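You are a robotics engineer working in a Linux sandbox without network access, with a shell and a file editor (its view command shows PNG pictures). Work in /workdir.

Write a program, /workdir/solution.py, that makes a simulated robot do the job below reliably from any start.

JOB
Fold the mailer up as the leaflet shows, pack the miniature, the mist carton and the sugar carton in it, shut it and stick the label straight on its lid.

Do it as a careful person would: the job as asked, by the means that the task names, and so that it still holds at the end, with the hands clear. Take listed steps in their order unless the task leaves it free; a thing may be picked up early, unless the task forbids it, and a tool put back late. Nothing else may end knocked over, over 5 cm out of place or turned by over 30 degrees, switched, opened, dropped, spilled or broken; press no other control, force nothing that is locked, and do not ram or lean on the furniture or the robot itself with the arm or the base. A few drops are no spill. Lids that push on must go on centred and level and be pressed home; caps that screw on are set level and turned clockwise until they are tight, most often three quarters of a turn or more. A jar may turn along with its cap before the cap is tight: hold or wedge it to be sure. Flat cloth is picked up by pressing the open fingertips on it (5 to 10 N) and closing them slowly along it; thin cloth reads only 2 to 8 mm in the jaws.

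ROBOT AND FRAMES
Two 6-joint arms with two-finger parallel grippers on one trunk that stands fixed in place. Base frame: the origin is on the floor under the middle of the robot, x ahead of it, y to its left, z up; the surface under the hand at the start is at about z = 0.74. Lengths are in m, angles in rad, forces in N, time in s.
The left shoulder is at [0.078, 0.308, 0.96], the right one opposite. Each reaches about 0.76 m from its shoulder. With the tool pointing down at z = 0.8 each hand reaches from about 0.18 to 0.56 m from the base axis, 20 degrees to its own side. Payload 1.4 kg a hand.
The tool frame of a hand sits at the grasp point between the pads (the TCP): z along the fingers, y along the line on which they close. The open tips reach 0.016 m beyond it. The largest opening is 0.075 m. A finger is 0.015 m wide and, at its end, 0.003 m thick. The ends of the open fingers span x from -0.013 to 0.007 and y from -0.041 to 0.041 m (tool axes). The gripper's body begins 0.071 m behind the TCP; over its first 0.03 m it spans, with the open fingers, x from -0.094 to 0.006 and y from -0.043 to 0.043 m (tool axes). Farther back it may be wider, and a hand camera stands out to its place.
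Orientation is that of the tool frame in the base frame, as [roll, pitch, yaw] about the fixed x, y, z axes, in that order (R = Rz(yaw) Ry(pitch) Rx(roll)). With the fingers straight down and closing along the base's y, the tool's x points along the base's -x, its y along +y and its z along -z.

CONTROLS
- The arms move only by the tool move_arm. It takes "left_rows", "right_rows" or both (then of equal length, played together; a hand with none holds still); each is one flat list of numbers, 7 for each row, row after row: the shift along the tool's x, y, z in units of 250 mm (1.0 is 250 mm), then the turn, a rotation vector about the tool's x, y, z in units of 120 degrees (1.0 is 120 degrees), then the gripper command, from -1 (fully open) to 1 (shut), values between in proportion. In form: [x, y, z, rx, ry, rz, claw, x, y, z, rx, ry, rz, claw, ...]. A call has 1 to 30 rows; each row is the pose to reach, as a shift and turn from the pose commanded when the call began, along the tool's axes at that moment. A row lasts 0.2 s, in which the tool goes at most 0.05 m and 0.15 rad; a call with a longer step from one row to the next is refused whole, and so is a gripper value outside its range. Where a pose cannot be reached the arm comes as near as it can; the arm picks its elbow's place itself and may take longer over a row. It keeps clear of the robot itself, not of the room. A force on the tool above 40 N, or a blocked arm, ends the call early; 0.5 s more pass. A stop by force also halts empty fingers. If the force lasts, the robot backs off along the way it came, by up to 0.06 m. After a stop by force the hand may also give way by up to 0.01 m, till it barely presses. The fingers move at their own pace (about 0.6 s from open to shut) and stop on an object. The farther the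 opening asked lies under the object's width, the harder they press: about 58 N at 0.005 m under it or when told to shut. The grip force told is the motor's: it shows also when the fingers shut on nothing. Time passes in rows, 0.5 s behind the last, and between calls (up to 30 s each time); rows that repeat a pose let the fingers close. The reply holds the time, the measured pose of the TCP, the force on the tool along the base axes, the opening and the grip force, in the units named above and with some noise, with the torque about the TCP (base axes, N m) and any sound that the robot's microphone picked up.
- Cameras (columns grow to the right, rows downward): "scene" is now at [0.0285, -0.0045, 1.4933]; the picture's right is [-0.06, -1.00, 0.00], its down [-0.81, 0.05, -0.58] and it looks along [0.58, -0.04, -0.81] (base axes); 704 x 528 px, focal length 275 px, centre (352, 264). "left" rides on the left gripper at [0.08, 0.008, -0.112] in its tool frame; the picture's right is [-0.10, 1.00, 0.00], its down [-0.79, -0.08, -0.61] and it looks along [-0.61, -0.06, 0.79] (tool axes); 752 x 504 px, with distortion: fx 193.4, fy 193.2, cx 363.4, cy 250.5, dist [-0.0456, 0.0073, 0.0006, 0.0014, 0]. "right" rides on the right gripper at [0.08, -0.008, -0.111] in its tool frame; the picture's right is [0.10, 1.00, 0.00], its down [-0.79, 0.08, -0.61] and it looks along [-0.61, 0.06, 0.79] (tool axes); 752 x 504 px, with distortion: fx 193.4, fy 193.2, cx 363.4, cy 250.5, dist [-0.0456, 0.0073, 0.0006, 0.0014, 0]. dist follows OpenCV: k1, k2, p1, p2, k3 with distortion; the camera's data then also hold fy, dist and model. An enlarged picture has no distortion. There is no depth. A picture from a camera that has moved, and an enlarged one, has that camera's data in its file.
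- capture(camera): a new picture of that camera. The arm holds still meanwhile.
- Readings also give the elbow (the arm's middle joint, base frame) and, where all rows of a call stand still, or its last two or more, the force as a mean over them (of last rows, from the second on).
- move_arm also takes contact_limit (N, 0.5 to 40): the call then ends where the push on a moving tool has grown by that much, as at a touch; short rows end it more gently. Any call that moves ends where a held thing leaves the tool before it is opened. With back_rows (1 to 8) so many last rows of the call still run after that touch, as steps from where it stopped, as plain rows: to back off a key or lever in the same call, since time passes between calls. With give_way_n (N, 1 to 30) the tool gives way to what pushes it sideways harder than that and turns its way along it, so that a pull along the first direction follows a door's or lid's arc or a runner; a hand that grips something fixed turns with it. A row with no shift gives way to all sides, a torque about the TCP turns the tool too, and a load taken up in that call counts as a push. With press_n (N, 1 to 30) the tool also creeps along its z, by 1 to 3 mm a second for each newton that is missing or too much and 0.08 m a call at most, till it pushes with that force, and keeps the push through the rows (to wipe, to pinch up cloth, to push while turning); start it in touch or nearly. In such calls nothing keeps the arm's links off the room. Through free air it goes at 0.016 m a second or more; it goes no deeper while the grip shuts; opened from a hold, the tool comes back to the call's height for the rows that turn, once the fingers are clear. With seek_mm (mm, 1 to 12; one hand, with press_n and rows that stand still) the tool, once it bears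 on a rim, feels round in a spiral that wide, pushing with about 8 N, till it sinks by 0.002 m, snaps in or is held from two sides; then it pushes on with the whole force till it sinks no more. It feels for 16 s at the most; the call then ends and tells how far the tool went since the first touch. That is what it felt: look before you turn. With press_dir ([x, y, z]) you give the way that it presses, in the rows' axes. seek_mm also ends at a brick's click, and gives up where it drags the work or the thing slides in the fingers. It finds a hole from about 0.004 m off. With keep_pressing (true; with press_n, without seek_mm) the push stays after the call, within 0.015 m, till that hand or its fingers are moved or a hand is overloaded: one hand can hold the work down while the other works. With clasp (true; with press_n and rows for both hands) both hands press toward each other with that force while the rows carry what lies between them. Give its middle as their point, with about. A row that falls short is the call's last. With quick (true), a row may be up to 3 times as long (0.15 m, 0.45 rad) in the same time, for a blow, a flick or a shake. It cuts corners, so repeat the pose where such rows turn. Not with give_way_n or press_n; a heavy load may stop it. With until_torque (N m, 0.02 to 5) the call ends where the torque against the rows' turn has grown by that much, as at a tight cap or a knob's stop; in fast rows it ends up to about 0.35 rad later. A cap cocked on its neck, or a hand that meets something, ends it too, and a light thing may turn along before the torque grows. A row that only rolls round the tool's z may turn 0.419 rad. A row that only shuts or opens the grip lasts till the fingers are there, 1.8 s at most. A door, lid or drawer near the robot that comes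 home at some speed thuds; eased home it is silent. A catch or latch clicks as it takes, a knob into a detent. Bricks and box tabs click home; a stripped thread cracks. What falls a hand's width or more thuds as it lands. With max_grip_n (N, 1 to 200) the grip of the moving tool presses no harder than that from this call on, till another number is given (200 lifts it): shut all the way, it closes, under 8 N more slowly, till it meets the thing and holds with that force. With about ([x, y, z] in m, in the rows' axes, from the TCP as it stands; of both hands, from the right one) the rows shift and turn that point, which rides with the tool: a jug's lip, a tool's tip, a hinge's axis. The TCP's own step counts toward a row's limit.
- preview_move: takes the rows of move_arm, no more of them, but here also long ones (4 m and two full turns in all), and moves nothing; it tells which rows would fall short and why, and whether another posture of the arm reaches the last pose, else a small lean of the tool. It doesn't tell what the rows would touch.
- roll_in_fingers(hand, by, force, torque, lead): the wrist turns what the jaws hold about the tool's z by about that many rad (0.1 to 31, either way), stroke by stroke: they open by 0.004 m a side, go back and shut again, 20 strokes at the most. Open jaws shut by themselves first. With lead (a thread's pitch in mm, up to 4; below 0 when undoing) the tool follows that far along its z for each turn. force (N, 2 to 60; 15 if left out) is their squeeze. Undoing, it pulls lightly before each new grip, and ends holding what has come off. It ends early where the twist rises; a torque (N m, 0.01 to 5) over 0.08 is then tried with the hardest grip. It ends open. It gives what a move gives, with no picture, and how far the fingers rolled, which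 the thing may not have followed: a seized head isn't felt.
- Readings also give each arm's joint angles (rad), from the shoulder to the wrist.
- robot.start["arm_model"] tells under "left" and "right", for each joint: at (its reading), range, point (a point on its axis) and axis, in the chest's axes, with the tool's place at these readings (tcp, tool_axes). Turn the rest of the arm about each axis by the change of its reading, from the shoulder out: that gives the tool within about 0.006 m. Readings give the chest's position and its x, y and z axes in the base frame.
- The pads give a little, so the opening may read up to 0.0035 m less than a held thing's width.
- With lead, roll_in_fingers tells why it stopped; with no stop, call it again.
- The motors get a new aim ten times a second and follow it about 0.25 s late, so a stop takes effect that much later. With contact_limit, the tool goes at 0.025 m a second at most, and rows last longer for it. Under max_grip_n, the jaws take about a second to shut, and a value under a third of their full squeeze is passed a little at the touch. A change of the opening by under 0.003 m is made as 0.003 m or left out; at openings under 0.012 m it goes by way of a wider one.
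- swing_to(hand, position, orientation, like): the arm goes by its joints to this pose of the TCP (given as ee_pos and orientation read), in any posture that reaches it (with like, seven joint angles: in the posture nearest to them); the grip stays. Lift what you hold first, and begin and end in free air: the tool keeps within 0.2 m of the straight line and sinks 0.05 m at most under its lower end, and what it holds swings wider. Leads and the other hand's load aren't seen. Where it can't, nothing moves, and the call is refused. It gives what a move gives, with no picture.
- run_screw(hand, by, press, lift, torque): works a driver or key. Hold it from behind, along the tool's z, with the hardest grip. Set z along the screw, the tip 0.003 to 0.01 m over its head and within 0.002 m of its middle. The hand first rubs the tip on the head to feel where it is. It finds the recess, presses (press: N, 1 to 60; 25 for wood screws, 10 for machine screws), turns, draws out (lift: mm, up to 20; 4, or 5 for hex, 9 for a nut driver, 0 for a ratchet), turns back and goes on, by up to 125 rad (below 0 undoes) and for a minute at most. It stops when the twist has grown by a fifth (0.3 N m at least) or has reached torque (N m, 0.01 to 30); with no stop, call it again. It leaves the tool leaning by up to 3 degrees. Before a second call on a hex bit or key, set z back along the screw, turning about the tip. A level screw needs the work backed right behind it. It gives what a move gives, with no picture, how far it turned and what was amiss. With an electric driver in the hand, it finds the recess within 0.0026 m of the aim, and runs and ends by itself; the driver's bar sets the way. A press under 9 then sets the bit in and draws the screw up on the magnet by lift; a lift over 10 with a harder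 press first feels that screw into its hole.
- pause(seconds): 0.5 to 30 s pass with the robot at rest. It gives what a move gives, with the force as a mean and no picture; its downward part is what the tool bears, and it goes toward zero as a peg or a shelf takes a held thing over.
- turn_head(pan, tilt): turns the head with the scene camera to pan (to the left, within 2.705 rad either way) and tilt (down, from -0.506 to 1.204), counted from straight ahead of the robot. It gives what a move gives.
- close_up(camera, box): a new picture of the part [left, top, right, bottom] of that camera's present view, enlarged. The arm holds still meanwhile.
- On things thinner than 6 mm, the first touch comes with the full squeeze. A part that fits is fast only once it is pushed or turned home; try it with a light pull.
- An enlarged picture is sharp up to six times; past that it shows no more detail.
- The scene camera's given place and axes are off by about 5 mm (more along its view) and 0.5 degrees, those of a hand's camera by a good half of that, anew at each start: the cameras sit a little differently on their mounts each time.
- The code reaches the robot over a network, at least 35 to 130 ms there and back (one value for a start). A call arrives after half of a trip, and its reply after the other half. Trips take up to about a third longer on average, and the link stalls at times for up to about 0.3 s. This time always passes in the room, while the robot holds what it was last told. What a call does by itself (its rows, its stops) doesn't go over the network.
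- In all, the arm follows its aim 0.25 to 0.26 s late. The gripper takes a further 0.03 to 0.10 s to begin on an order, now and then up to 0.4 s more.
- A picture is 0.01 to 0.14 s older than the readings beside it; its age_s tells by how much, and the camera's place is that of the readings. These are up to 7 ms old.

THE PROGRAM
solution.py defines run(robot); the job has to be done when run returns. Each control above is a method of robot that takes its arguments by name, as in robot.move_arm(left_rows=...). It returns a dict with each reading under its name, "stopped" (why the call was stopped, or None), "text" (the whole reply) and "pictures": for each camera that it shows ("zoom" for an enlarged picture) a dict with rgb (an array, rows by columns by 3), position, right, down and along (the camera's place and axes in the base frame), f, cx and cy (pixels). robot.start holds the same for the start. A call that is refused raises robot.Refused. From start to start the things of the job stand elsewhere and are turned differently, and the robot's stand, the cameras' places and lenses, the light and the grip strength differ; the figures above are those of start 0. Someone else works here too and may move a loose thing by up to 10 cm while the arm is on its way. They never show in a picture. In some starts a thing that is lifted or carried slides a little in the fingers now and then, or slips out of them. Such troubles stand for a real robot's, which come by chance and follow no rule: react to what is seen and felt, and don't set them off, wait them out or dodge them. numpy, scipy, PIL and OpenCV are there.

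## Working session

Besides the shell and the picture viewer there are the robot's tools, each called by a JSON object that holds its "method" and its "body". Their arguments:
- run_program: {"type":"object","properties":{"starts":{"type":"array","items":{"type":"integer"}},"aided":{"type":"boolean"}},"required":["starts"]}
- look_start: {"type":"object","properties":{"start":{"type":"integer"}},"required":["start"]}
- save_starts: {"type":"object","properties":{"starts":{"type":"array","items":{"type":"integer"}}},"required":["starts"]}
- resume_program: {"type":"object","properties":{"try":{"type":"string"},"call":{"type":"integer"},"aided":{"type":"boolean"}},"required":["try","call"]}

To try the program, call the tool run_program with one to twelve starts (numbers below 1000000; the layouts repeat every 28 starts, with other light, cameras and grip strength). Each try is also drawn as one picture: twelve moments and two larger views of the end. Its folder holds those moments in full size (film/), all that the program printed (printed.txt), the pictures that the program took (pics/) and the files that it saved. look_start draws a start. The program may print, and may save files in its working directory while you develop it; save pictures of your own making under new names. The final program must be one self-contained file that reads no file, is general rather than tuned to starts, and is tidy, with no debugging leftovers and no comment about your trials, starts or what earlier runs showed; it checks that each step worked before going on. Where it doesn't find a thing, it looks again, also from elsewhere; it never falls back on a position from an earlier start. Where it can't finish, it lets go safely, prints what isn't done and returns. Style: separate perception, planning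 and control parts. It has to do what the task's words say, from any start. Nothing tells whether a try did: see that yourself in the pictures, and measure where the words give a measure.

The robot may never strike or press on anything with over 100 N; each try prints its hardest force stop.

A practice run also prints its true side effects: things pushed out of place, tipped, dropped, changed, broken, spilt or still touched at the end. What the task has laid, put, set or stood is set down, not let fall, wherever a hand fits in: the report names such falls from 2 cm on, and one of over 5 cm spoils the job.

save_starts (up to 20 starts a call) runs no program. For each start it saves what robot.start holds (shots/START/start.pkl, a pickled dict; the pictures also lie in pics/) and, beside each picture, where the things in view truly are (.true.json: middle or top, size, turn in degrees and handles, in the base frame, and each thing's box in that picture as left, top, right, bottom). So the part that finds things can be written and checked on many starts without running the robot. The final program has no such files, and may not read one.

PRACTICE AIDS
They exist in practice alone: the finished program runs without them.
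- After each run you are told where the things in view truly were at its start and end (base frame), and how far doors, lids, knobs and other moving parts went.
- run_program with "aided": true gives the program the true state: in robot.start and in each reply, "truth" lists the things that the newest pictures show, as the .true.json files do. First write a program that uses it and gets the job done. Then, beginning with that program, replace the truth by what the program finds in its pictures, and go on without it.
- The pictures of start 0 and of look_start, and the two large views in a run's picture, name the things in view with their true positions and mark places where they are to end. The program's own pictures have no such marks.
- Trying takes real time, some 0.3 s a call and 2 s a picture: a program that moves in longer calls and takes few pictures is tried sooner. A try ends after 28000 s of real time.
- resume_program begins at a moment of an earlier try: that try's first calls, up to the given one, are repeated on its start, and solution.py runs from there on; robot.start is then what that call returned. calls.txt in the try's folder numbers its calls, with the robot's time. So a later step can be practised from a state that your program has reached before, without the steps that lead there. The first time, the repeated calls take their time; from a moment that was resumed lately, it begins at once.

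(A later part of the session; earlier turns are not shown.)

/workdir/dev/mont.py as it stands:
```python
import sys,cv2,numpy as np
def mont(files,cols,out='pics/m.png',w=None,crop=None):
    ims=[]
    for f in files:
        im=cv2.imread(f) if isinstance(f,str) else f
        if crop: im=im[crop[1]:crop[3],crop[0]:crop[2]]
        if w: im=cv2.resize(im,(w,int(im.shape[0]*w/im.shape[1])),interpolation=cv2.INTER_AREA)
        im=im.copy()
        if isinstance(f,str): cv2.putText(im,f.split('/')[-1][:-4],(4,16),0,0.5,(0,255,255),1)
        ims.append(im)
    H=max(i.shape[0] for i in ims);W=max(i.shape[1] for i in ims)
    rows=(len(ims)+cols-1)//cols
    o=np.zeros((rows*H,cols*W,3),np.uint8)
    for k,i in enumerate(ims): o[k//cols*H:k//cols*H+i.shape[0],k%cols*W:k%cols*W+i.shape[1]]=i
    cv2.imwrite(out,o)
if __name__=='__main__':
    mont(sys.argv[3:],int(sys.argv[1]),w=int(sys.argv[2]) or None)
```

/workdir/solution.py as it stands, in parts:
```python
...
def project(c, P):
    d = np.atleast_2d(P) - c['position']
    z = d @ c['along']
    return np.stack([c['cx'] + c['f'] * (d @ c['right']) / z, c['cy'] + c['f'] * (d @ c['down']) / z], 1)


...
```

```bash
cd /workdir; mkdir -p src; cat > src/00_head.py <<'EOF'
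"""Fold a roll-end mailer, pack three cartons in it, shut it and label it."""
import cv2
import numpy as np
from scipy.ndimage import map_coordinates
from scipy.optimize import least_squares
from scipy.spatial.transform import Rotation

# ----------------------------------------------------------------------------------------------
# Geometry
# ----------------------------------------------------------------------------------------------

HANDS = ('left', 'right')
SIDE = {'left': 1., 'right': -1.}
TABLE, CARD = 0.74, 0.003


class Trouble(Exception):
    """A step could not be done."""


def vec(*values):
    return np.array(values, float)


def mm(*values):
    return np.array(values, float) / 1000


def unit(v):
    return np.asarray(v, float) / np.linalg.norm(v)


def rotv(v):
    return cv2.Rodrigues(np.asarray(v, float))[0]


def logv(R):
    return Rotation.from_matrix(R).as_rotvec()


def rx(degrees):
    return rotv([np.radians(degrees), 0, 0])


def ry(degrees):
    return rotv([0, np.radians(degrees), 0])


def rz(degrees):
    return rotv([0, 0, np.radians(degrees)])


def wrap(degrees, period=360.):
    return (degrees + period / 2) % period - period / 2


class Frame:
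    """A rigid placement; calling it carries points from its own axes into its parent's."""

    def __init__(self, p=(0, 0, 0), R=None):
        self.p = np.array(p, float)
        self.R = np.eye(3) if R is None else np.array(R, float)

    def __call__(self, points):
        return np.asarray(points, float) @ self.R.T + self.p

    def __matmul__(self, other):
        return Frame(self(other.p), self.R @ other.R)

    def inverse(self):
        return Frame(-self.R.T @ self.p, self.R.T)

    def nudged(self, x):
        """Shifted by x[:3] and turned about its own origin by x[3:6], in the parent's axes."""
        return Frame(self.p + x[:3], rotv(x[3:6]) @ self.R)

    @property
    def yaw(self):
        return np.degrees(np.arctan2(self.R[1, 0], self.R[0, 0]))


# The right half of the blank's outline in its own frame: x to the right, y toward the lid.
HALF = np.array([
    (0, -102), (5.5, -103.5), (9.5, -107.5), (11, -113), (90.5, -113), (90.5, -111.5), (107, -110.5), (132, -95.3),
    (132, -48), (160.5, -48), (160.5, -44.3), (231.5, -41), (231.5, 41), (160.5, 44.3), (160.5, 48), (132, 48),
    (132, 95.3), (107, 110.5), (90.5, 111.5), (90.5, 114.5), (83, 114.5), (83, 116), (92, 117), (102, 120.3),
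    (112, 126), (122, 133.8), (131, 142.5), (139.7, 153.5), (139.7, 176.5), (82.7, 196.5), (82.7, 203.5),
    (78, 203.5), (78, 241), (76, 250), (71, 258), (63, 263), (54, 265), (0, 265)]) / 1000
OUTLINE = np.vstack([HALF, HALF[-2:0:-1] * [-1, 1]])


def along_outline(polygon, step, shortest=0.006):
    """Points on the sides of a counter-clockwise polygon and the outward normals there."""
    points, normals = [], []
    for a, b in zip(polygon, np.roll(polygon, -1, 0)):
        length = np.linalg.norm(b - a)
        if length >= shortest:
            n = max(1, int(length / step))
            points += [[*(a + (b - a) * (k + .5) / n), 0] for k in range(n)]
            normals += [[(b - a)[1] / length, (a - b)[0] / length, 0]] * n
    return np.array(points), np.array(normals)


# ----------------------------------------------------------------------------------------------
# Arm kinematics
# ----------------------------------------------------------------------------------------------

Q_LO = vec(-2.583, -1.536, 0.035, -1.536, 0.035, -2.059)
Q_HI = vec(3.019, 2.059, 3.054, 1.536, 3.107, 2.059)
UPPER_ARM, FOREARM, FOREARM_BEND, WRIST = 0.264, 0.2522, 0.2402, 0.0738
WRIST_TO_TCP = vec(0.044, 0., 0.1667)
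DOWN = np.diag([-1., 1., -1.])


def shoulder(hand):
    return vec(0.06, 0.3 * SIDE[hand], 0.96)


def chain(hand, q):
    """The tool's frame, and a point on and the direction of each joint's axis."""
    s = SIDE[hand]
    A = rotv([0, 0, -s * q[0]])

    def link(length, angle):
        return length * (A[:, 0] * np.sin(angle) + A[:, 2] * np.cos(angle))

    pitch = q[1] + q[2] + q[3]
    p1 = shoulder(hand) + 0.02 * A[:, 0]
    p2 = p1 + link(UPPER_ARM, q[1])
    p3 = p2 + link(FOREARM, q[1] + q[2] - FOREARM_BEND)
    p4 = p3 + link(WRIST, pitch)
    B = A @ rotv([0, pitch, 0])
    R = B @ rotv([-s * (q[4] - np.pi / 2), 0, 0]) @ rotv([0, 0, -s * q[5]])
    points = np.array([shoulder(hand), p1, p2, p3, p4, p4])
    axes = np.array([-s * A[:, 2], A[:, 1], A[:, 1], A[:, 1], -s * B[:, 0], -s * R[:, 2]])
    return Frame(p4 + R @ WRIST_TO_TCP, R), points, axes


def forward(hand, q):
    return chain(hand, q)[0]


def inverse(hand, tool):
    """Joint angles for a tool frame and the least room to a joint's end (negative: out of reach)."""
    s = SIDE[hand]
    w = tool.p - tool.R @ WRIST_TO_TCP - shoulder(hand)
    yaw = np.arctan2(w[1], w[0])
    B = rotv([0, 0, -yaw]) @ tool.R
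    pitch = np.arctan2(B[0, 2], B[2, 2]) % (2 * np.pi)
    r = np.hypot(w[0], w[1]) - 0.02 - WRIST * np.sin(pitch)
    z = w[2] - WRIST * np.cos(pitch)
    c = (r * r + z * z - UPPER_ARM ** 2 - FOREARM ** 2) / (2 * UPPER_ARM * FOREARM)
    bend = np.arccos(np.clip(c, -1, 1))
    lift = np.arctan2(r, z) - np.arctan2(FOREARM * np.sin(bend), UPPER_ARM + FOREARM * np.cos(bend))
    elbow = bend + FOREARM_BEND
    q = vec(-s * yaw, lift, elbow, pitch - lift - elbow, np.pi / 2 + s * np.arcsin(np.clip(B[1, 2], -1, 1)),
            -s * np.arctan2(B[1, 0], B[1, 1]))
    return q, min(np.min(q - Q_LO), np.min(Q_HI - q), 3 * (1 - c))


class ArmModel:
    """Where the tool and its camera truly are, given the joint angles."""

    # Standard deviations of: the arm's foot (shift, turn), five joint zeros, the camera's mount (shift, turn).
    SPREAD = vec(.008, .008, .006, .02, .02, .02, .02, .02, .04, .04, .05, .002, .002, .002, .004, .004, .004)

    def __init__(self, hand):
        self.hand = hand
        self.x = np.zeros(len(self.SPREAD))

    def foot(self, x):
        origin = shoulder(self.hand)
        return Frame(origin).nudged(x) @ Frame(-origin)

    def tool(self, q, x=None):
        x = self.x if x is None else x
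        return self.foot(x) @ forward(self.hand, q + np.r_[0, x[6:11]])

    def camera(self, q, mount, x=None):
        x = self.x if x is None else x
        return self.tool(q, x) @ mount.nudged(x[11:])

    def solve(self, tool):
        q, room = inverse(self.hand, self.foot(self.x).inverse() @ tool)
        q = q - np.r_[0, self.x[6:11]]
        return q, min(room, np.min(q - Q_LO), np.min(Q_HI - q))
EOF
cat > src/10_see.py <<'EOF'


# ----------------------------------------------------------------------------------------------
# Perception
# ----------------------------------------------------------------------------------------------

class View:
    """A picture and the frame (right, down, along) of the camera that took it."""

    def __init__(self, picture):
        self.rgb = np.ascontiguousarray(picture['rgb'])
        axes = np.array([picture['right'], picture['down'], picture['along']], float).T
        self.frame = Frame(picture['position'], Rotation.from_matrix(axes).as_matrix())
        self.f = vec(picture['f'], picture.get('fy', picture['f']))
        self.centre = vec(picture['cx'], picture['cy'])
        self.dist = picture.get('dist')
        self.size = vec(self.rgb.shape[1], self.rgb.shape[0])
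        smooth = cv2.GaussianBlur(self.rgb.astype(np.float32), (0, 0), 0.8) + 4
        self.log = np.log(smooth)
        self.light = smooth.mean(2)
        self.brown = self.log @ np.float32([1, -0.7, -0.3])

    def project(self, points, frame=None):
        frame = frame or self.frame
        d = (np.asarray(points) - frame.p) @ frame.R
        depth = np.maximum(d[..., 2], 1e-3)
        x, y = d[..., 0] / depth, d[..., 1] / depth
        if self.dist is not None:
            k1, k2, p1, p2, _ = self.dist
            r2 = np.minimum(x * x + y * y, 9.)
            s = 1 + k1 * r2 + k2 * r2 * r2
            x, y = x * s + 2 * p1 * x * y + p2 * (r2 + 2 * x * x), y * s + p1 * (r2 + 2 * y * y) + 2 * p2 * x * y
        return np.stack([x, y], -1) * self.f + self.centre

    def shows(self, pixels, border=5):
        return np.all((pixels > border) & (pixels < self.size - border), -1)

    def sample(self, image, pixels):
        return map_coordinates(image, [pixels[..., 1], pixels[..., 0]], order=1, mode='nearest')

    def rectified(self, image, plane, xs, ys):
        """The image as it lies on a plane's x-y grid (rows follow ys), and where the picture covers it."""
        grid = np.stack([*np.meshgrid(xs, ys), np.zeros((len(ys), len(xs)))], -1)
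        pixels = self.project(plane(grid)).astype(np.float32)
        return cv2.remap(image, pixels[..., 0], pixels[..., 1], cv2.INTER_LINEAR), self.shows(pixels, 1)


class Edges:
    """Places in a picture where the card ends, searched for across the expected outline."""

    def __init__(self, view, frame, points, normals, reach):
        pixels = view.project(points, frame)
        tangent = view.project(points + 1e-4 * np.cross([0, 0, 1], normals), frame) - pixels
        across = tangent[:, ::-1] * [1, -1] / np.maximum(np.linalg.norm(tangent, axis=1), 1e-9)[:, None]
        across *= np.sign(np.sum(across * (view.project(points + 1e-4 * normals, frame) - pixels), 1))[:, None]
        steps = np.arange(-reach - 2, reach + 2.1, 0.5)
        probes = pixels[:, None] + steps[None, :, None] * across[:, None]
        brown, light = view.sample(view.brown, probes), view.sample(view.light, probes)
        drop = sum(brown[:, k:k - 8] - brown[:, 8 - k:len(steps) - k] for k in range(3)) / 3
        drop[(light[:, :-8] < 50) | (light[:, 8:] < 60)] = 0
        ahead = (points - frame.p) @ frame.R[:, 2] > 0.35 * np.linalg.norm(points - frame.p, axis=1)
        self.keep = ahead & view.shows(pixels) & (drop.max(1) > 0.05)
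        self.view, self.points, self.across = view, points[self.keep], across[self.keep]
        self.found = (pixels + steps[4:-4][drop.argmax(1)][:, None] * across)[self.keep]

    def misfit(self, frame):
        return np.sum((self.view.project(self.points, frame) - self.found) * self.across, 1)


def blank_edges(view, frame, blank, reach):
    points, normals = along_outline(OUTLINE, 0.004)
    points, normals = blank(points), normals @ blank.R.T
    facing = np.sum((frame.p - points) * normals, 1) > 0
    points[:, 2] = np.where(facing, TABLE + CARD / 2, TABLE + CARD)
    return Edges(view, frame, points, normals, reach)


def fit_camera(view, frame, blank, reaches, free=np.eye(6), spread=(.03, .2)):
    """Move a camera's frame (along the given freedoms) till the blank's outline lies on its edges."""
    x = np.zeros(free.shape[1])
    weight = 1 / np.repeat(spread, 3)
    for reach in reaches:
        edges = blank_edges(view, frame.nudged(free @ x), blank, reach)
        x = least_squares(lambda v: np.r_[edges.misfit(frame.nudged(free @ v)), weight * (free @ v)], x,
                          loss='cauchy', f_scale=max(0.7, reach / 5), x_scale=0.01, xtol=1e-4, ftol=1e-4).x
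    frame = frame.nudged(free @ x)
    return frame, edges, int(np.sum(np.abs(edges.misfit(frame)) < 1.2))


def search_blank(view):
    """The blank's rough place and turn, by trying its outline everywhere on the table."""
    cell = 0.005
    xs, ys = np.arange(-0.15, 1.0, cell), np.arange(-0.7, 0.7, cell)
    plane = Frame([0, 0, TABLE + CARD])
    brown, seen = view.rectified(view.brown, plane, xs, ys)
    light, _ = view.rectified(view.light, plane, xs, ys)
    brown = cv2.GaussianBlur(brown, (0, 0), 1.2)
    slopes = np.dstack(np.gradient(brown)[::-1])
    slopes /= np.linalg.norm(slopes, axis=2, keepdims=True) + 0.01
    slopes *= cv2.erode((seen & (light > 55)).astype(np.uint8), np.ones((3, 3)))[..., None]
    points, normals = along_outline(OUTLINE, 0.004)
    half, best = 60, (-np.inf, None)
    for yaw in range(0, 360, 3):
        template = np.zeros((2 * half + 1, 2 * half + 1, 2), np.float32)
        cells = np.round(points @ rz(yaw).T / cell).astype(int) + half
        np.add.at(template, (cells[:, 1], cells[:, 0]), -(normals @ rz(yaw).T)[:, :2])
        _, score, _, (i, j) = cv2.minMaxLoc(cv2.matchTemplate(slopes.astype(np.float32), template, cv2.TM_CCORR))
        if score > best[0]:
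            best = (score, Frame([xs[i + half], ys[j + half], TABLE], rz(yaw)))
    return best[1], best[0] / len(points)


def fit_blank(view, blank, reaches=(14, 8, 5, 3)):
    """The blank's frame, refined by sliding and turning it on the table."""
    frame, _, hits = fit_camera(view, view.frame, blank, reaches, np.eye(6)[:, [0, 1, 5]])
    return view.frame @ frame.inverse() @ blank, hits


def fit_arm(model, sights):
    """Set an arm's model so that all of its camera's sights of the blank agree."""
    def misfit(x):
        parts = [0.5 * edges.misfit(model.camera(q, mount, x)) for q, mount, edges in sights]
        parts = [e / np.sqrt(1 + np.abs(e) / 3) * np.sqrt(40 / len(e)) for e in parts]
        return np.concatenate(parts + [x / model.SPREAD])

    model.x = least_squares(misfit, model.x, x_scale=model.SPREAD, xtol=1e-4, ftol=1e-4).x
EOF
cat > src/20_rig.py <<'EOF'


# ----------------------------------------------------------------------------------------------
# Control
# ----------------------------------------------------------------------------------------------

OPEN = 0.075
FRICTION = vec(.0055, .016, .013, .008, .009, .008)     # how far each joint stays behind its command, rad
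BACKLASH = vec(.003, .0007, .0007, .0009, .0026, .002)
STIFFNESS = vec(80., 80., 80., 10., 10., 10.)           # N m / rad


class Aim:
    """A tool frame to be reached, the jaws' opening there and the force to put on what it touches."""

    def __init__(self, frame, width, push=(0, 0, 0)):
        self.frame, self.width, self.push = frame, width, np.array(push, float)

    def toward(self, other, s):
        a, b = self.frame, other.frame
        frame = Frame(a.p + s * (b.p - a.p), a.R @ rotv(s * logv(a.R.T @ b.R)))
        return Aim(frame, self.width + s * (other.width - self.width), self.push + s * (other.push - self.push))

    def carried(self, frame):
        return Aim(frame @ self.frame, self.width, frame.R @ self.push)

    def shifted(self, shift):
        return Aim(Frame(self.frame.p + shift, self.frame.R), self.width, self.push)


class Arm:
    """One arm's state: what it was told, and what that takes to overcome friction."""

    def __init__(self, hand, reply):
        self.hand, self.model = hand, ArmModel(hand)
        self.read(reply)
        self.lash = np.zeros(6)
        self.restart()

    def read(self, reply):
        angles = reply[self.hand + '_orientation']
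        self.reading = Frame(reply[self.hand + '_ee_pos'], Rotation.from_euler('xyz', angles).as_matrix())
        self.q = inverse(self.hand, self.reading)[0]
        self.width = reply[self.hand + '_gripper_width']
        self.force = vec(*reply[self.hand + '_contact_force'])

    def restart(self):
        self.command, self.goal, self.lead = self.reading, self.q, np.zeros(6)
        self.aim = Aim(self.tool, self.width)

    @property
    def true_q(self):
        return self.q - self.lash

    @property
    def tool(self):
        return self.model.tool(self.true_q)

    def row(self, aim, origin):
        """Advance the plan to an aim and give the move_arm row for it."""
        goal, _ = self.model.solve(aim.frame)
        self.lead = np.clip(self.lead + 3 * (goal - self.goal), -FRICTION, FRICTION)
        self.lash = np.clip(self.lash + (goal - self.goal), -BACKLASH, BACKLASH)
        self.goal, self.aim = goal, aim
        tool, points, axes = chain(self.hand, goal)
        give = np.cross(axes, tool.p - points) @ aim.push / STIFFNESS
        self.command = forward(self.hand, np.clip(goal + self.lead + self.lash + give, Q_LO + 0.005, Q_HI - 0.005))
        step = origin.inverse() @ self.command
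        return [*(step.p / 0.25), *(logv(step.R) / np.radians(120)), np.clip(1 - 2 * aim.width / OPEN, -1, 1)]


class Rig:
    """The robot, moved and read in the table's frame."""

    def __init__(self, robot):
        self.robot, self.reply = robot, robot.start
        self.arms = {hand: Arm(hand, robot.start) for hand in HANDS}
        self.eye_error = Frame()
        self.overview = None

    def take(self, reply):
        self.reply = reply
        for arm in self.arms.values():
            arm.read(reply)

    def trace(self, plans, speed):
        """Cut the hands' lists of aims into rows; the k-th aims of both hands are reached together."""
        paths = {hand: [] for hand in plans}
        here = {hand: self.arms[hand].aim for hand in plans}
        for k in range(max(map(len, plans.values()))):
            there = {hand: plan[k] if k < len(plan) and plan[k] else here[hand] for hand, plan in plans.items()}
            count = 1
            for hand in plans:
                step = here[hand].frame.inverse() @ there[hand].frame
                count = max(count, np.linalg.norm(step.p) / (0.2 * speed), np.linalg.norm(logv(step.R)) / 0.095,
                            abs(there[hand].width - here[hand].width) / 0.026)
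            count = int(np.ceil(count - 1e-6))
            for hand in plans:
                paths[hand] += [here[hand].toward(there[hand], (i + 1) / count) for i in range(count)]
            here = there
        return paths

    def move(self, speed=0.12, options=None, **plans):
        paths = self.trace(plans, speed)
        for hand, path in paths.items():
            rooms = [self.arms[hand].model.solve(aim.frame)[1] for aim in path]
            if min(rooms) < 0:
                raise Trouble(f'the {hand} hand cannot reach {np.round(path[np.argmin(rooms)].frame.p, 3)}')
        for first in range(0, len(next(iter(paths.values()))), 30):
            self.play({hand: path[first:first + 30] for hand, path in paths.items()}, options or {})

    def play(self, paths, options):
        rows = {}
        for hand, path in paths.items():
            origin = self.arms[hand].command
            rows[hand + '_rows'] = [float(v) for aim in path for v in self.arms[hand].row(aim, origin)]
        self.take(self.robot.move_arm(**rows, **options))
        if self.reply['stopped']:
            for hand in paths:
                self.arms[hand].restart()
            raise Trouble(f"a move was stopped ({self.reply['stopped']})")

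    def settle(self, *hands, tolerance=0.0012, tries=2):
        """Take out what friction has left between a free hand and its aim."""
        for _ in range(tries):
            off = [h for h in hands if np.linalg.norm(self.arms[h].tool.p - self.arms[h].aim.frame.p) > tolerance]
            if not off:
                return
            for hand in off:
                arm = self.arms[hand]
                error = arm.goal - arm.true_q
                reverse = (error * arm.lead < 0) & (np.abs(error) > 0.002)
                arm.lead = np.where(reverse, np.sign(error) * 0.85 * FRICTION, arm.lead + error)
                arm.hold_lead = True
            self.play({hand: [self.arms[hand].aim] for hand in off}, {})

    def look(self, point=None, size=None):
        """A picture from the head camera: all of it, or enlarged to show size (m, top to bottom) round a point."""
        if point is None:
            view = self.overview = View(self.robot.capture(camera='scene')['pictures']['scene'])
        else:
            whole = self.overview
            radius = max(size / 2 * whole.f[0] / ((point - whole.frame.p) @ whole.frame.R[:, 2]), 30) * vec(4 / 3, 1)
            radius = np.minimum(radius, whole.size / 2)
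            middle = np.clip(whole.project(point), radius, whole.size - radius)
            box = [int(round(v)) for v in (*(middle - radius), *(middle + radius))]
            view = View(self.robot.close_up(camera='scene', box=box)['pictures']['zoom'])
        view.frame = self.eye_error @ view.frame
        return view

    def hand_view(self, hand):
        """A picture from a hand's camera, and that camera's mount on the tool."""
        arm = self.arms[hand]
        view = View(self.robot.capture(camera=hand)['pictures'][hand])
        mount = arm.reading.inverse() @ view.frame
        view.frame = arm.model.camera(arm.true_q, mount)
        return view, mount
EOF
python3 - <<'EOF'
import re
s=open('/workdir/src/20_rig.py').read()
s=s.replace("""        self.lead = np.clip(self.lead + 3 * (goal - self.goal), -FRICTION, FRICTION)
""","""        limit = np.maximum(FRICTION, np.abs(self.lead) - np.abs(goal - self.goal))
        self.lead = np.clip(self.lead + 3 * (goal - self.goal), -limit, limit)
""").replace("                arm.hold_lead = True\n","")
open('/workdir/src/20_rig.py','w').write(s)
EOF
cat > dev/dbg.py <<'EOF'


import pickle
np.set_printoptions(precision=4, suppress=True, linewidth=170)
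LOG = []
TIP = 0.008


class Spy:
    """Counts calls, and logs pictures and truth."""
    def __init__(self, robot):
        self.r = robot; self.start = robot.start; self.Refused = robot.Refused; self.n = globals().get('CALL0', 0); self.truth = {}
    def __getattr__(self, name):
        def call(**kw):
            rep = getattr(self.r, name)(**kw); self.n += 1
            if rep.get('truth'):
                self.truth = {t['name'].replace('mailer ', ''): t for t in rep['truth']}
            return rep
        return call


def angles(g, tag=''):
    T = g.robot.truth
    m = T.get('mailer', {})
    print(f'#{g.robot.n} t={g.reply["t"]}', tag, m.get('centre'), m.get('yaw'), m.get('tilt'), ' '.join(f"{''.join(w[0] for w in k.split())}={t['now']:.0f}" for k, t in sorted(T.items()) if 'now' in t and abs(t['now']) > 0.5))


def tell(g, h, tag='', F=None):
    a = g.arms[h]; F = (F or Frame()).inverse()
    print(f'#{g.robot.n}', tag, h[0], 'tip', np.round(F(a.tool(vec(0, 0, TIP))) * 1000, 1), 'err', np.round(F.R @ (a.tool(vec(0, 0, TIP)) - a.aim.frame(vec(0, 0, TIP))) * 1000, 1),
          'F', np.round(F.R @ a.force, 1), 'w', a.width)


def keep(g, **extra):
    """Store the state for a resume from this call."""
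    st = dict(arms={h: dict(x=a.model.x, lash=a.lash, lead=a.lead, goal=a.goal, command=(a.command.p, a.command.R), aim=(a.aim.frame.p, a.aim.frame.R, a.aim.width, a.aim.push)) for h, a in g.arms.items()},
              eye=(g.eye_error.p, g.eye_error.R), n=g.robot.n, reply={k: v for k, v in g.reply.items() if k not in ('pictures', 'truth', 'text')},
              extra={k: (('F', v.p, v.R) if isinstance(v, Frame) else v) for k, v in extra.items()})
    pickle.dump(st, open(f'state{g.robot.n}.pkl', 'wb'))
    print('kept', g.robot.n)


def restore(robot):
    st = pickle.loads(STATE)
    r = Spy(robot); r.n = st['n']; r.start = st['reply']
    g = Rig(r)
    for h, s in st['arms'].items():
        a = g.arms[h]; a.model.x, a.lash, a.lead, a.goal = s['x'], s['lash'], s['lead'], s['goal']
        a.command = Frame(*s['command']); a.aim = Aim(Frame(*s['aim'][:2]), *s['aim'][2:])
    g.eye_error = Frame(*st['eye'])
    g.look()
    return g, {k: (Frame(v[1], v[2]) if isinstance(v, tuple) and v and v[0] == 'F' else v) for k, v in st['extra'].items()}
EOF
cat > dev/mk.sh <<'EOF'
#!/bin/bash
# usage: mk.sh main.py [state.pkl]
cd /workdir; cat src/*.py dev/dbg.py $1 > solution.py
if [ -n "$2" ]; then python3 -c "print('\nSTATE =', repr(open('$2','rb').read()))" >> solution.py; fi
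python3 -m py_compile solution.py
EOF
cat > dev/off.py <<'EOF'
import sys,os,glob,json,time
for f in sorted(glob.glob('/workdir/src/*.py'))+['/workdir/dev/dbg.py']: exec(compile(open(f).read(),f,'exec'))
sys.path.insert(0,'/workdir/dev')
from mont import mont
def lastrun(): return sorted(glob.glob('/workdir/runs/*'))[-1]
def bgr(v): return cv2.cvtColor(v.rgb,cv2.COLOR_RGB2BGR)
def loadview(png):
    j=json.load(open(png[:-4]+'.json')); j['rgb']=cv2.cvtColor(cv2.imread(png),cv2.COLOR_BGR2RGB); return View(j)
def truth(i):
    T={}
    for c in ['scene','right','left']:
        for t in json.load(open(f'/workdir/shots/{i}/pics/000_{c}.true.json'))['things']: T[t['name']]=t
    return T
def dots(im,uv,col=(0,0,255),r=1):
    for u in np.atleast_2d(uv):
        if np.abs(u).max()<3000: cv2.circle(im,tuple(np.round(u*8).astype(int)),r*8,col,-1,cv2.LINE_AA,3)
EOF
cat > /tmp/t.py <<'EOF'
exec(open('dev/off.py').read())
for i in range(20):
    s=pickle.load(open(f'shots/{i}/start.pkl','rb')); v=View(s['pictures']['scene']); t=time.time()
    b,sc=search_blank(v); b2,h=fit_blank(v,b,(5,3,2)); T=truth(i)['mailer']
    print(i,round(sc,2),h,np.round((b2.p-T['centre'])[:2]*1000),round(wrap(b2.yaw-T['yaw']),1),round(time.time()-t,1))
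EOF
python3 /tmp/t.py
```

```text
0 0.6 344 [-1. -5.] -0.6 0.5
1 0.62 326 [-6.  5.] 0.6 0.5
2 0.4 247 [-2.  8.] -0.9 0.5
3 0.62 343 [ 3. -8.] 0.6 0.5
4 0.46 272 [-2.  0.] -0.7 0.5
5 0.73 390 [ 2. -4.] 0.4 0.4
6 0.56 297 [ 9. 10.] 0.3 0.4
7 0.63 341 [  4. -21.] -0.8 0.5
8 0.45 251 [2. 4.] -0.2 0.5
9 0.39 248 [-1. -2.] 0.3 0.5
10 0.61 325 [ 3. -3.] -0.4 0.5
11 0.46 253 [ 2. 10.] 0.3 0.5
12 0.5 267 [10. -5.] 0.1 0.5
13 0.4 222 [-0. -8.] -0.6 0.5
14 0.55 276 [-1. -7.] -0.5 0.5
15 0.77 361 [-6.  5.] 0.3 0.5
16 0.55 291 [-7.  0.] 0.3 0.5
17 0.62 314 [5. 5.] -0.4 0.5
18 0.54 307 [-1.  2.] -0.7 0.5
19 0.73 385 [7. 2.] 0.8 0.5
```

```bash
cd /workdir; cat > src/30_job.py <<'EOF'


# ----------------------------------------------------------------------------------------------
# The job
# ----------------------------------------------------------------------------------------------

def parked(hand):
    return Aim(Frame([0.24, 0.52 * SIDE[hand], 1.0], DOWN), OPEN)


def find_blank(rig):
    blank, score = search_blank(rig.look())
    if score < 0.3:
        raise Trouble('the blank is not in sight')
    view = rig.look(blank(mm(0, 60, 0)), 0.46)
    return fit_blank(view, blank)[0], view


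def calibrate(rig, blank, hand):
    """Look at the flat blank from several postures and fit the arm's errors."""
    arm, s = rig.arms[hand], SIDE[hand]
    middle = vec(blank.p[0], blank.p[1], TABLE)
    # place (ahead, outward, up), lean to the side, lean ahead, roll
    stations = [((0, 80, 160), 0, 0, 0), ((30, 60, 130), 10, 0, -70), ((40, 130, 120), 40, 10, -20), ((-40, 140, 110), 45, 30, 50),
                ((-40, 30, 130), 5, 30, 0), ((-20, -20, 130), 20, 10, 70), ((20, -30, 130), 0, 5, 100), ((-20, 110, 120), -15, -10, 40),
                ((-50, 90, 110), 0, 0, -80)]
    sights = []
    for place, side, ahead, roll in stations:
        aim = Aim(Frame(middle + mm(*place) * [1, s, 1], rx(-s * side) @ ry(-ahead) @ rz(-s * roll) @ DOWN), OPEN)
        if arm.model.solve(aim.frame)[1] < 0.05:
            print('skip', hand, place)
            continue
        rig.move(speed=0.18, **{hand: [aim]})
        view, mount = rig.hand_view(hand)
        starts = [np.zeros(6)] if len(sights) > 1 else [np.r_[0, 0, 0, v] for v in np.r_[np.zeros((1, 3)), 0.07 * np.eye(3), -0.07 * np.eye(3)]]
        reaches = (16, 10, 6, 4, 3) if len(sights) > 1 else (25, 16, 10, 6, 4, 3)
        frame, edges, hits = max((fit_camera(view, view.frame.nudged(x), blank, reaches) for x in starts), key=lambda fit: fit[2])
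        if hits > 90:
            sights.append((arm.true_q, mount, edges))
            fit_arm(arm.model, sights)
        print(hand, hits, len(edges.points), np.round((frame.p - view.frame.p) * 1000, 1), np.round(np.degrees(logv(frame.R @ view.frame.R.T)), 1))
    print(hand, [round(float(np.median(np.abs(e.misfit(arm.model.camera(q, m))))), 2) for q, m, e in sights], np.round(arm.model.x * 1000, 1))
    rig.move(speed=0.2, **{hand: [parked(hand)]})
EOF
cat > dev/e3.py <<'EOF'

def run(robot):
    g = Rig(Spy(robot))
    g.move(speed=0.2, left=[parked('left')], right=[parked('right')])
    g.robot.turn_head(pan=0., tilt=1.1)
    blank, view = find_blank(g)
    frame, _, hits = fit_camera(view, view.frame, blank, (3, 2), spread=(.005, .01))
    print(blank.p, blank.yaw, hits, frame.p - view.frame.p)
    g.eye_error = frame @ view.frame.inverse()
    for h in HANDS: calibrate(g, blank, h)
    keep(g, blank=blank)
    for h in HANDS:
        s=SIDE[h]
        for P,R in ((vec(0.40,-0.045+s*0.03,TABLE+CARD),DOWN),(vec(0.36,-0.045+s*0.18,TABLE),rx(-s*45)@DOWN)):
            def at(z): return Aim(Frame(P+vec(0,0,z)-R[:,2]*TIP,R),0.)
            g.move(**{h:[at(0.12),at(0.03)]}); tell(g,h,'above')
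            g.settle(h); tell(g,h,'settled')
            for z in (0.012,0.006,0.0,-0.005,-0.01,-0.02,-0.03):
                g.move(speed=0.04,**{h:[at(z)]}); tell(g,h,z); print('    ',np.round(1000*(inverse(h,g.arms[h].command)[0]-g.arms[h].q)), g.reply[h+'_moment'])
            g.move(**{h:[at(0.12)]})
        g.move(**{h:[parked(h)]})
EOF
dev/mk.sh dev/e3.py
```

```text
(no output)
```

{"method": "run_program", "body": {"starts": [5], "aided": true}}

```text
start 5: the program crashed; ended at 7 s after 7 calls; force stops 0; side effects: none; picture: runs/005_start5/film.png
truly, at the start (base frame, m): mailer middle [0.425, -0.045, 0.741], turned -96.0 degrees; miniature middle [0.374, 0.265, 0.75], turned -5.0 degrees; mailer inside top [0.429, -0.046, 0.743], turned -96.0 degrees; mist carton middle [0.59, 0.196, 0.748], turned -11.0 degrees; sugar carton middle [0.428, 0.373, 0.748], turned 153.0 degrees; label middle [0.407, -0.37, 0.815], turned -101.0 degrees; label feeder middle [0.456, -0.38, 0.777], turned -101.0 degrees; mailer right inner wall middle [0.405, -0.244, 0.741], turned to -0.0 degrees (shut 90.0, open 0.0); mailer right wall top middle [0.409, -0.208, 0.741], turned to -0.0 degrees (shut 90.0, open 0.0); mailer right front ear middle [0.336, -0.147, 0.741], turned to -0.0 degrees (shut 90.0, open 0.0); mailer right outer wall middle [0.412, -0.172, 0.741], turned to -0.0 degrees (shut 90.0, open 0.0); mailer right back ear middle [0.492, -0.163, 0.741], turned to 0.0 degrees (shut 90.0, open 0.0)
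truly, at the end (base frame, m): mailer middle [0.425, -0.045, 0.741], turned -96.0 degrees; miniature middle [0.374, 0.265, 0.75], turned -5.0 degrees; mailer inside top [0.429, -0.046, 0.743], turned -96.0 degrees; mist carton middle [0.59, 0.196, 0.748], turned -11.0 degrees; sugar carton middle [0.428, 0.373, 0.748], turned 153.0 degrees; label middle [0.407, -0.37, 0.815], turned -101.0 degrees; mailer left outer wall middle [0.437, 0.081, 0.741], turned to -0.0 degrees (shut 90.0, open 0.0); mailer left front ear middle [0.358, 0.072, 0.741], turned to -0.0 degrees (shut 90.0, open 0.0); mailer left wall top middle [0.441, 0.118, 0.741], turned to -0.0 degrees (shut 90.0, open 0.0); mailer left back ear middle [0.514, 0.057, 0.741], turned to 0.0 degrees (shut 90.0, open 0.0); mailer front wall middle [0.345, -0.037, 0.741], turned to 0.0 degrees (shut 90.0, open 0.0); mailer back wall middle [0.505, -0.053, 0.741], turned to -0.0 degrees (shut 90.0, open 0.0); mailer left inner wall middle [0.444, 0.154, 0.741], turned to -0.0 degrees (shut 90.0, open 0.0); mailer left lid wing middle [0.592, 0.045, 0.741], turned to 0.0 degrees (shut 90.0, open 0.0); mailer lid middle [0.583, -0.061, 0.741], turned to -0.0 degrees (shut 90.0, open 0.0); mailer right front ear middle [0.336, -0.147, 0.741], turned to -0.0 degrees (shut 90.0, open 0.0)
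truly, parts that move: mailer right inner wall turns from 90 (shut) to 0 (open) degrees: -0 at the start, -0 to -0 on the way, -0 at the end; mailer right wall top turns from 90 (shut) to 0 (open) degrees: -0 at the start, -0 to -0 on the way, -0 at the end; mailer right front ear turns from 90 (shut) to 0 (open) degrees: -0 at the start, -0 to -0 on the way, -0 at the end; mailer right outer wall turns from 90 (shut) to 0 (open) degrees: -0 at the start, -0 to -0 on the way, -0 at the end; mailer right back ear turns from 90 (shut) to 0 (open) degrees: 0 at the start, 0 to 0 on the way, 0 at the end; mailer left outer wall turns from 90 (shut) to 0 (open) degrees: -0 at the start, -0 to -0 on the way, -0 at the end; mailer left front ear turns from 90 (shut) to 0 (open) degrees: -0 at the start, -0 to -0 on the way, -0 at the end; mailer left wall top turns from 90 (shut) to 0 (open) degrees: -0 at the start, -0 to -0 on the way, -0 at the end
[ 0.4262 -0.0505  0.74  ] -95.63629956906945 379 [-0.0011 -0.0009 -0.0014]
left 343 353 [5.7 6.5 1.6] [-0.   3.  -3.3]
Traceback (most recent call last):
  File "solution.py", line 574, in run
    for h in HANDS: calibrate(g, blank, h)
                    ~~~~~~~~~^^^^^^^^^^^^^
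  File "solution.py", line 502, in calibrate
    rig.move(speed=0.18, **{hand: [aim]})
    ~~~~~~~~^^^^^^^^^^^^^^^^^^^^^^^^^^^^^
  File "solution.py", line 423, in move
    self.play({hand: path[first:first + 30] for hand, path in paths.items()}, options or {})
    ~~~~~~~~~^^^^^^^^^^^^^^^^^^^^^^^^^^^^^^^^^^^^^^^^^^^^^^^^^^^^^^^^^^^^^^^^^^^^^^^^^^^^^^^
  File "solution.py", line 430, in play
    self.take(self.robot.move_arm(**rows, **options))
              ~~~~~~~~~~~~~~~~~~~^^^^^^^^^^^^^^^^^^^
  File "solution.py", line 527, in call
    rep = getattr(self.r, name)(**kw); self.n += 1
Refused: row 1 steps farther than a row can; nothing moved
```

```bash
cd /workdir; d=$(ls -d runs/* | tail -1); echo $d; head -56 $d/printed.txt | cut -c1-250; tail -1 $d/calls.txt
```

```text
runs/005_start5
[ 0.4262 -0.0505  0.74  ] -95.63629956906945 379 [-0.0011 -0.0009 -0.0014]
left 343 353 [5.7 6.5 1.6] [-0.   3.  -3.3]
Traceback (most recent call last):
  File "solution.py", line 574, in run
    for h in HANDS: calibrate(g, blank, h)
                    ~~~~~~~~~^^^^^^^^^^^^^
  File "solution.py", line 502, in calibrate
    rig.move(speed=0.18, **{hand: [aim]})
    ~~~~~~~~^^^^^^^^^^^^^^^^^^^^^^^^^^^^^
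  File "solution.py", line 423, in move
    self.play({hand: path[first:first + 30] for hand, path in paths.items()}, options or {})
    ~~~~~~~~~^^^^^^^^^^^^^^^^^^^^^^^^^^^^^^^^^^^^^^^^^^^^^^^^^^^^^^^^^^^^^^^^^^^^^^^^^^^^^^^
  File "solution.py", line 430, in play
    self.take(self.robot.move_arm(**rows, **options))
              ~~~~~~~~~~~~~~~~~~~^^^^^^^^^^^^^^^^^^^
  File "solution.py", line 527, in call
    rep = getattr(self.r, name)(**kw); self.n += 1
Refused: row 1 steps farther than a row can; nothing moved
6 6.8 s capture
```

```bash
cd /workdir; python3 - <<'EOF'
s=open('src/20_rig.py').read()
a=s.index("    def row(self, aim, origin):"); b=s.index("class Rig:")
s=s[:a]+'''    def refit(self, sights):
        fit_arm(self.model, sights)
        self.aim = Aim(self.model.tool(self.goal), self.aim.width)

    def advance(self, aim):
        """Carry the plan on to an aim; gives what the motors have to be told for it."""
        goal, _ = self.model.solve(aim.frame)
        limit = np.maximum(FRICTION, np.abs(self.lead) - np.abs(goal - self.goal))
        self.lead = np.clip(self.lead + 3 * (goal - self.goal), -limit, limit)
        self.lash = np.clip(self.lash + (goal - self.goal), -BACKLASH, BACKLASH)
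        self.goal, self.aim = goal, aim
        tool, points, axes = chain(self.hand, goal)
        give = np.cross(axes, tool.p - points) @ aim.push / STIFFNESS
        return Aim(forward(self.hand, np.clip(goal + self.lead + self.lash + give, Q_LO + 0.01, Q_HI - 0.01)), aim.width)

    def rows(self, commands):
        """move_arm's rows for these commands."""
        rows, origin = [], self.command.frame.inverse()
        for command in commands:
            step = origin @ command.frame
            rows += [*(step.p / 0.25), *(logv(step.R) / np.radians(120)), np.clip(1 - 2 * command.width / OPEN, -1, 1)]
        self.command = commands[-1]
        return [float(v) for v in rows]


def cut(here, plans, shift, turn, jaw):
    """Cut the hands' lists of aims into steps of limited size; the k-th aims of both are reached together."""
    paths = {hand: [] for hand in plans}
    for k in range(max(map(len, plans.values()))):
        there = {hand: plan[k] if k < len(plan) and plan[k] else here[hand] for hand, plan in plans.items()}
        count = 1
        for hand in plans:
            step = here[hand].frame.inverse() @ there[hand].frame
            count = max(count, np.linalg.norm(step.p) / shift, np.linalg.norm(logv(step.R)) / turn,
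                        abs(there[hand].width - here[hand].width) / jaw)
        count = int(np.ceil(count - 1e-6))
        for hand in plans:
            paths[hand] += [here[hand].toward(there[hand], (i + 1) / count) for i in range(count)]
        here = there
    return paths


'''+s[b:]
a=s.index("    def trace(self, plans, speed):"); b=s.index("    def settle(")
s=s[:a]+'''    def move(self, speed=0.12, options=None, **plans):
        paths = cut({hand: self.arms[hand].aim for hand in plans}, plans, 0.2 * speed, min(0.12, 0.04 + 0.6 * speed), 0.026)
        for hand, path in paths.items():
            rooms = [self.arms[hand].model.solve(aim.frame)[1] for aim in path]
            if min(rooms) < 0:
                raise Trouble(f'the {hand} hand cannot reach {np.round(path[np.argmin(rooms)].frame.p, 3)}')
        self.play(paths, options or {})

    def play(self, paths, options):
        commands = {hand: [self.arms[hand].advance(aim) for aim in path] for hand, path in paths.items()}
        commands = cut({hand: self.arms[hand].command for hand in paths}, commands, 0.049, 0.148, OPEN)
        for first in range(0, len(next(iter(commands.values()))), 30):
            rows = {hand + '_rows': self.arms[hand].rows(part[first:first + 30]) for hand, part in commands.items()}
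            self.take(self.robot.move_arm(**rows, **options))
            if self.reply['stopped']:
                for hand in paths:
                    self.arms[hand].restart()
                raise Trouble(f"a move was stopped ({self.reply['stopped']})")

'''+s[b:]
s=s.replace("self.command, self.goal, self.lead = self.reading, self.q, np.zeros(6)","self.command, self.goal, self.lead = Aim(self.reading, self.width), self.q, np.zeros(6)")
open('src/20_rig.py','w').write(s)
s=open('src/30_job.py').read()
s=s.replace("fit_arm(arm.model, sights)","arm.refit(sights)")
open('src/30_job.py','w').write(s)
s=open('dev/dbg.py').read()
s=s.replace("command=(a.command.p, a.command.R)","command=(a.command.frame.p, a.command.frame.R, a.command.width)").replace("a.command = Frame(*s['command'])","a.command = Aim(Frame(*s['command'][:2]), s['command'][2])")
open('dev/dbg.py','w').write(s)
EOF
sed -i 's/vec(.008, .008, .006, .02/vec(.012, .012, .006, .02/' src/00_head.py; sed -i 's/g.arms\[h\].command)/g.arms[h].command.frame)/' dev/e3.py; dev/mk.sh dev/e3.py
```

```text
(no output)
```

{"method": "run_program", "body": {"starts": [5], "aided": true}}

```text
start 5: the program crashed; ended at 115 s after 79 calls; force stops 1, the hardest at 42 N; side effects: gs label feed is still touched; picture: runs/006_start5/film.png
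truly, at the start (base frame, m): mailer middle [0.425, -0.045, 0.741], turned -96.0 degrees; miniature middle [0.374, 0.265, 0.75], turned -5.0 degrees; mailer inside top [0.429, -0.046, 0.743], turned -96.0 degrees; mist carton middle [0.59, 0.196, 0.748], turned -11.0 degrees; sugar carton middle [0.428, 0.373, 0.748], turned 153.0 degrees; label middle [0.407, -0.37, 0.815], turned -101.0 degrees; label feeder middle [0.456, -0.38, 0.777], turned -101.0 degrees; mailer right inner wall middle [0.405, -0.244, 0.741], turned to -0.0 degrees (shut 90.0, open 0.0); mailer right wall top middle [0.409, -0.208, 0.741], turned to -0.0 degrees (shut 90.0, open 0.0); mailer right front ear middle [0.336, -0.147, 0.741], turned to -0.0 degrees (shut 90.0, open 0.0); mailer right outer wall middle [0.412, -0.172, 0.741], turned to -0.0 degrees (shut 90.0, open 0.0); mailer right back ear middle [0.492, -0.163, 0.741], turned to 0.0 degrees (shut 90.0, open 0.0)
truly, at the end (base frame, m): mailer middle [0.425, -0.045, 0.742], turned -96.0 degrees; miniature middle [0.374, 0.265, 0.75], turned -5.0 degrees; mailer inside top [0.429, -0.046, 0.743], turned -96.0 degrees; mist carton middle [0.59, 0.196, 0.748], turned -11.0 degrees; sugar carton middle [0.428, 0.373, 0.748], turned 153.0 degrees; label middle [0.407, -0.37, 0.815], turned -101.0 degrees; mailer right wall top middle [0.409, -0.208, 0.742], turned to -0.0 degrees (shut 90.0, open 0.0); mailer right inner wall middle [0.405, -0.244, 0.742], turned to -0.0 degrees (shut 90.0, open 0.0); mailer right outer wall middle [0.412, -0.172, 0.742], turned to 0.0 degrees (shut 90.0, open 0.0); mailer right front ear middle [0.336, -0.147, 0.742], turned to 0.0 degrees (shut 90.0, open 0.0); mailer right back ear middle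 [0.492, -0.163, 0.742], turned to 0.0 degrees (shut 90.0, open 0.0); label feeder middle [0.456, -0.38, 0.777], turned -101.0 degrees; mailer front wall middle [0.345, -0.037, 0.742], turned to 0.0 degrees (shut 90.0, open 0.0); mailer right lid wing middle [0.571, -0.166, 0.742], turned to -0.0 degrees (shut 90.0, open 0.0); mailer back wall middle [0.505, -0.053, 0.741], turned to 0.0 degrees (shut 90.0, open 0.0); mailer lid middle [0.582, -0.061, 0.742], turned to 0.0 degrees (shut 90.0, open 0.0)
truly, parts that move: mailer right inner wall turns from 90 (shut) to 0 (open) degrees: -0 at the start, -0 to -0 on the way, -0 at the end; mailer right wall top turns from 90 (shut) to 0 (open) degrees: -0 at the start, -0 to -0 on the way, -0 at the end; mailer right front ear turns from 90 (shut) to 0 (open) degrees: -0 at the start, -0 to -0 on the way, 0 at the end; mailer right outer wall turns from 90 (shut) to 0 (open) degrees: -0 at the start, -0 to -0 on the way, 0 at the end; mailer right back ear turns from 90 (shut) to 0 (open) degrees: 0 at the start, 0 to 0 on the way, 0 at the end; mailer left outer wall turns from 90 (shut) to 0 (open) degrees: -0 at the start, -0 to -0 on the way, 0 at the end; mailer left front ear turns from 90 (shut) to 0 (open) degrees: -0 at the start, -0 to -0 on the way, 0 at the end; mailer left wall top turns from 90 (shut) to 0 (open) degrees: -0 at the start, -0 to -0 on the way, -0 at the end
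7 -76.  748.8] err [-3.3 -1.   5.8] F [-0.8 -0.6  6. ] w 0.0
     [ -2.  29.  13. -31.  -3.  -1.] [-0.04, -0.04, -0.07]
#66 -0.005 r tip [396.4 -76.1 748.2] err [-3.6 -1.1 10.2] F [-0.4 -1.5  8.3] w 0.0
     [ -2.  39.  13. -42.  -3.  -0.] [-0.05, 0.02, -0.03]
#67 -0.01 r tip [396.2 -75.8 747.9] err [-3.8 -0.8 14.9] F [ 0.4 -1.   9. ] w 0.0
     [ -2.  49.  15. -54.  -3.  -0.] [-0.06, 0.04, -0.02]
#68 -0.02 r tip [396.1 -75.2 747.4] err [-3.9 -0.2 24.4] F [-2.5 -3.3 13.7] w 0.0
     [ -1.  69.  21. -80.  -0.   3.] [-0.08, 0.01, -0.06]
#69 -0.03 r tip [395.8 -74.8 746.9] err [-4.2  0.2 33.9] F [-1.2 -4.  17.5] w 0.0
     [  -1.   91.   21. -103.   -0.    3.] [-0.06, -0.02, -0.03]
#71 above r tip [ 359.5 -225.2  775.8] err [-0.5 -0.2  5.8] F [-1.4  0.7  4.6] w 0.0
#73 settled r tip [ 360.6 -222.5  774.5] err [0.6 2.5 4.5] F [-2.2 -0.4 13.2] w 0.0
#74 0.012 r tip [ 360.4 -222.   773.9] err [ 0.4  3.  21.9] F [-6.5 -1.3 18.4] w 0.0
     [  4.  75.  12. -68.  49.  20.] [-1.6, -1.34, -0.53]
#75 0.006 r tip [ 360.1 -221.7  774. ] err [ 0.1  3.3 28. ] F [-8.8 -2.2 22.3] w 0.0
     [  4.  89.  13. -94.  50.  14.] [-1.96, -1.66, -0.78]
#76 0.0 r tip [ 360.5 -221.1  774.6] err [ 0.5  3.9 34.6] F [-8.7 -2.9 27.2] w 0.0
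     [   4.  106.   11. -115.   53.    8.] [-2.3, -1.85, -0.83]
#77 -0.005 r tip [ 360.  -221.   774.4] err [ 0.   4.  39.4] F [-11.8  -2.7  30.7] w 0.0
     [   4.  114.   12. -142.   54.    8.] [-2.63, -2.25, -1.15]
#78 -0.01 r tip [ 359.  -220.5  773.2] err [-1.   4.5 43.2] F [-12.3  -1.5  32.4] w 0.0
     [   6.  119.   10. -163.   58.    2.] [-2.82, -2.3, -1.09]
Traceback (most recent call last):
  File "solution.py", line 593, in run
    g.move(speed=0.04,**{h:[at(z)]}); tell(g,h,z); print('    ',np.round(1000*(inverse(h,g.arms[h].command.frame)[0]-g.arms[h].q)), g.reply[h+'_moment'])
    ~~~~~~^^^^^^^^^^^^^^^^^^^^^^^^^^
  File "solution.py", line 433, in move
    self.play(paths, options or {})
    ~~~~~~~~~^^^^^^^^^^^^^^^^^^^^^^
  File "solution.py", line 444, in play
    raise Trouble(f"a move was stopped ({self.reply['stopped']})")
<run_path>.Trouble: a move was stopped (stopped in row 2 (right hand): the force on the tool passed its limit at 42 N (the readings are from after the stop); the commanded pose is now the measured one)
```

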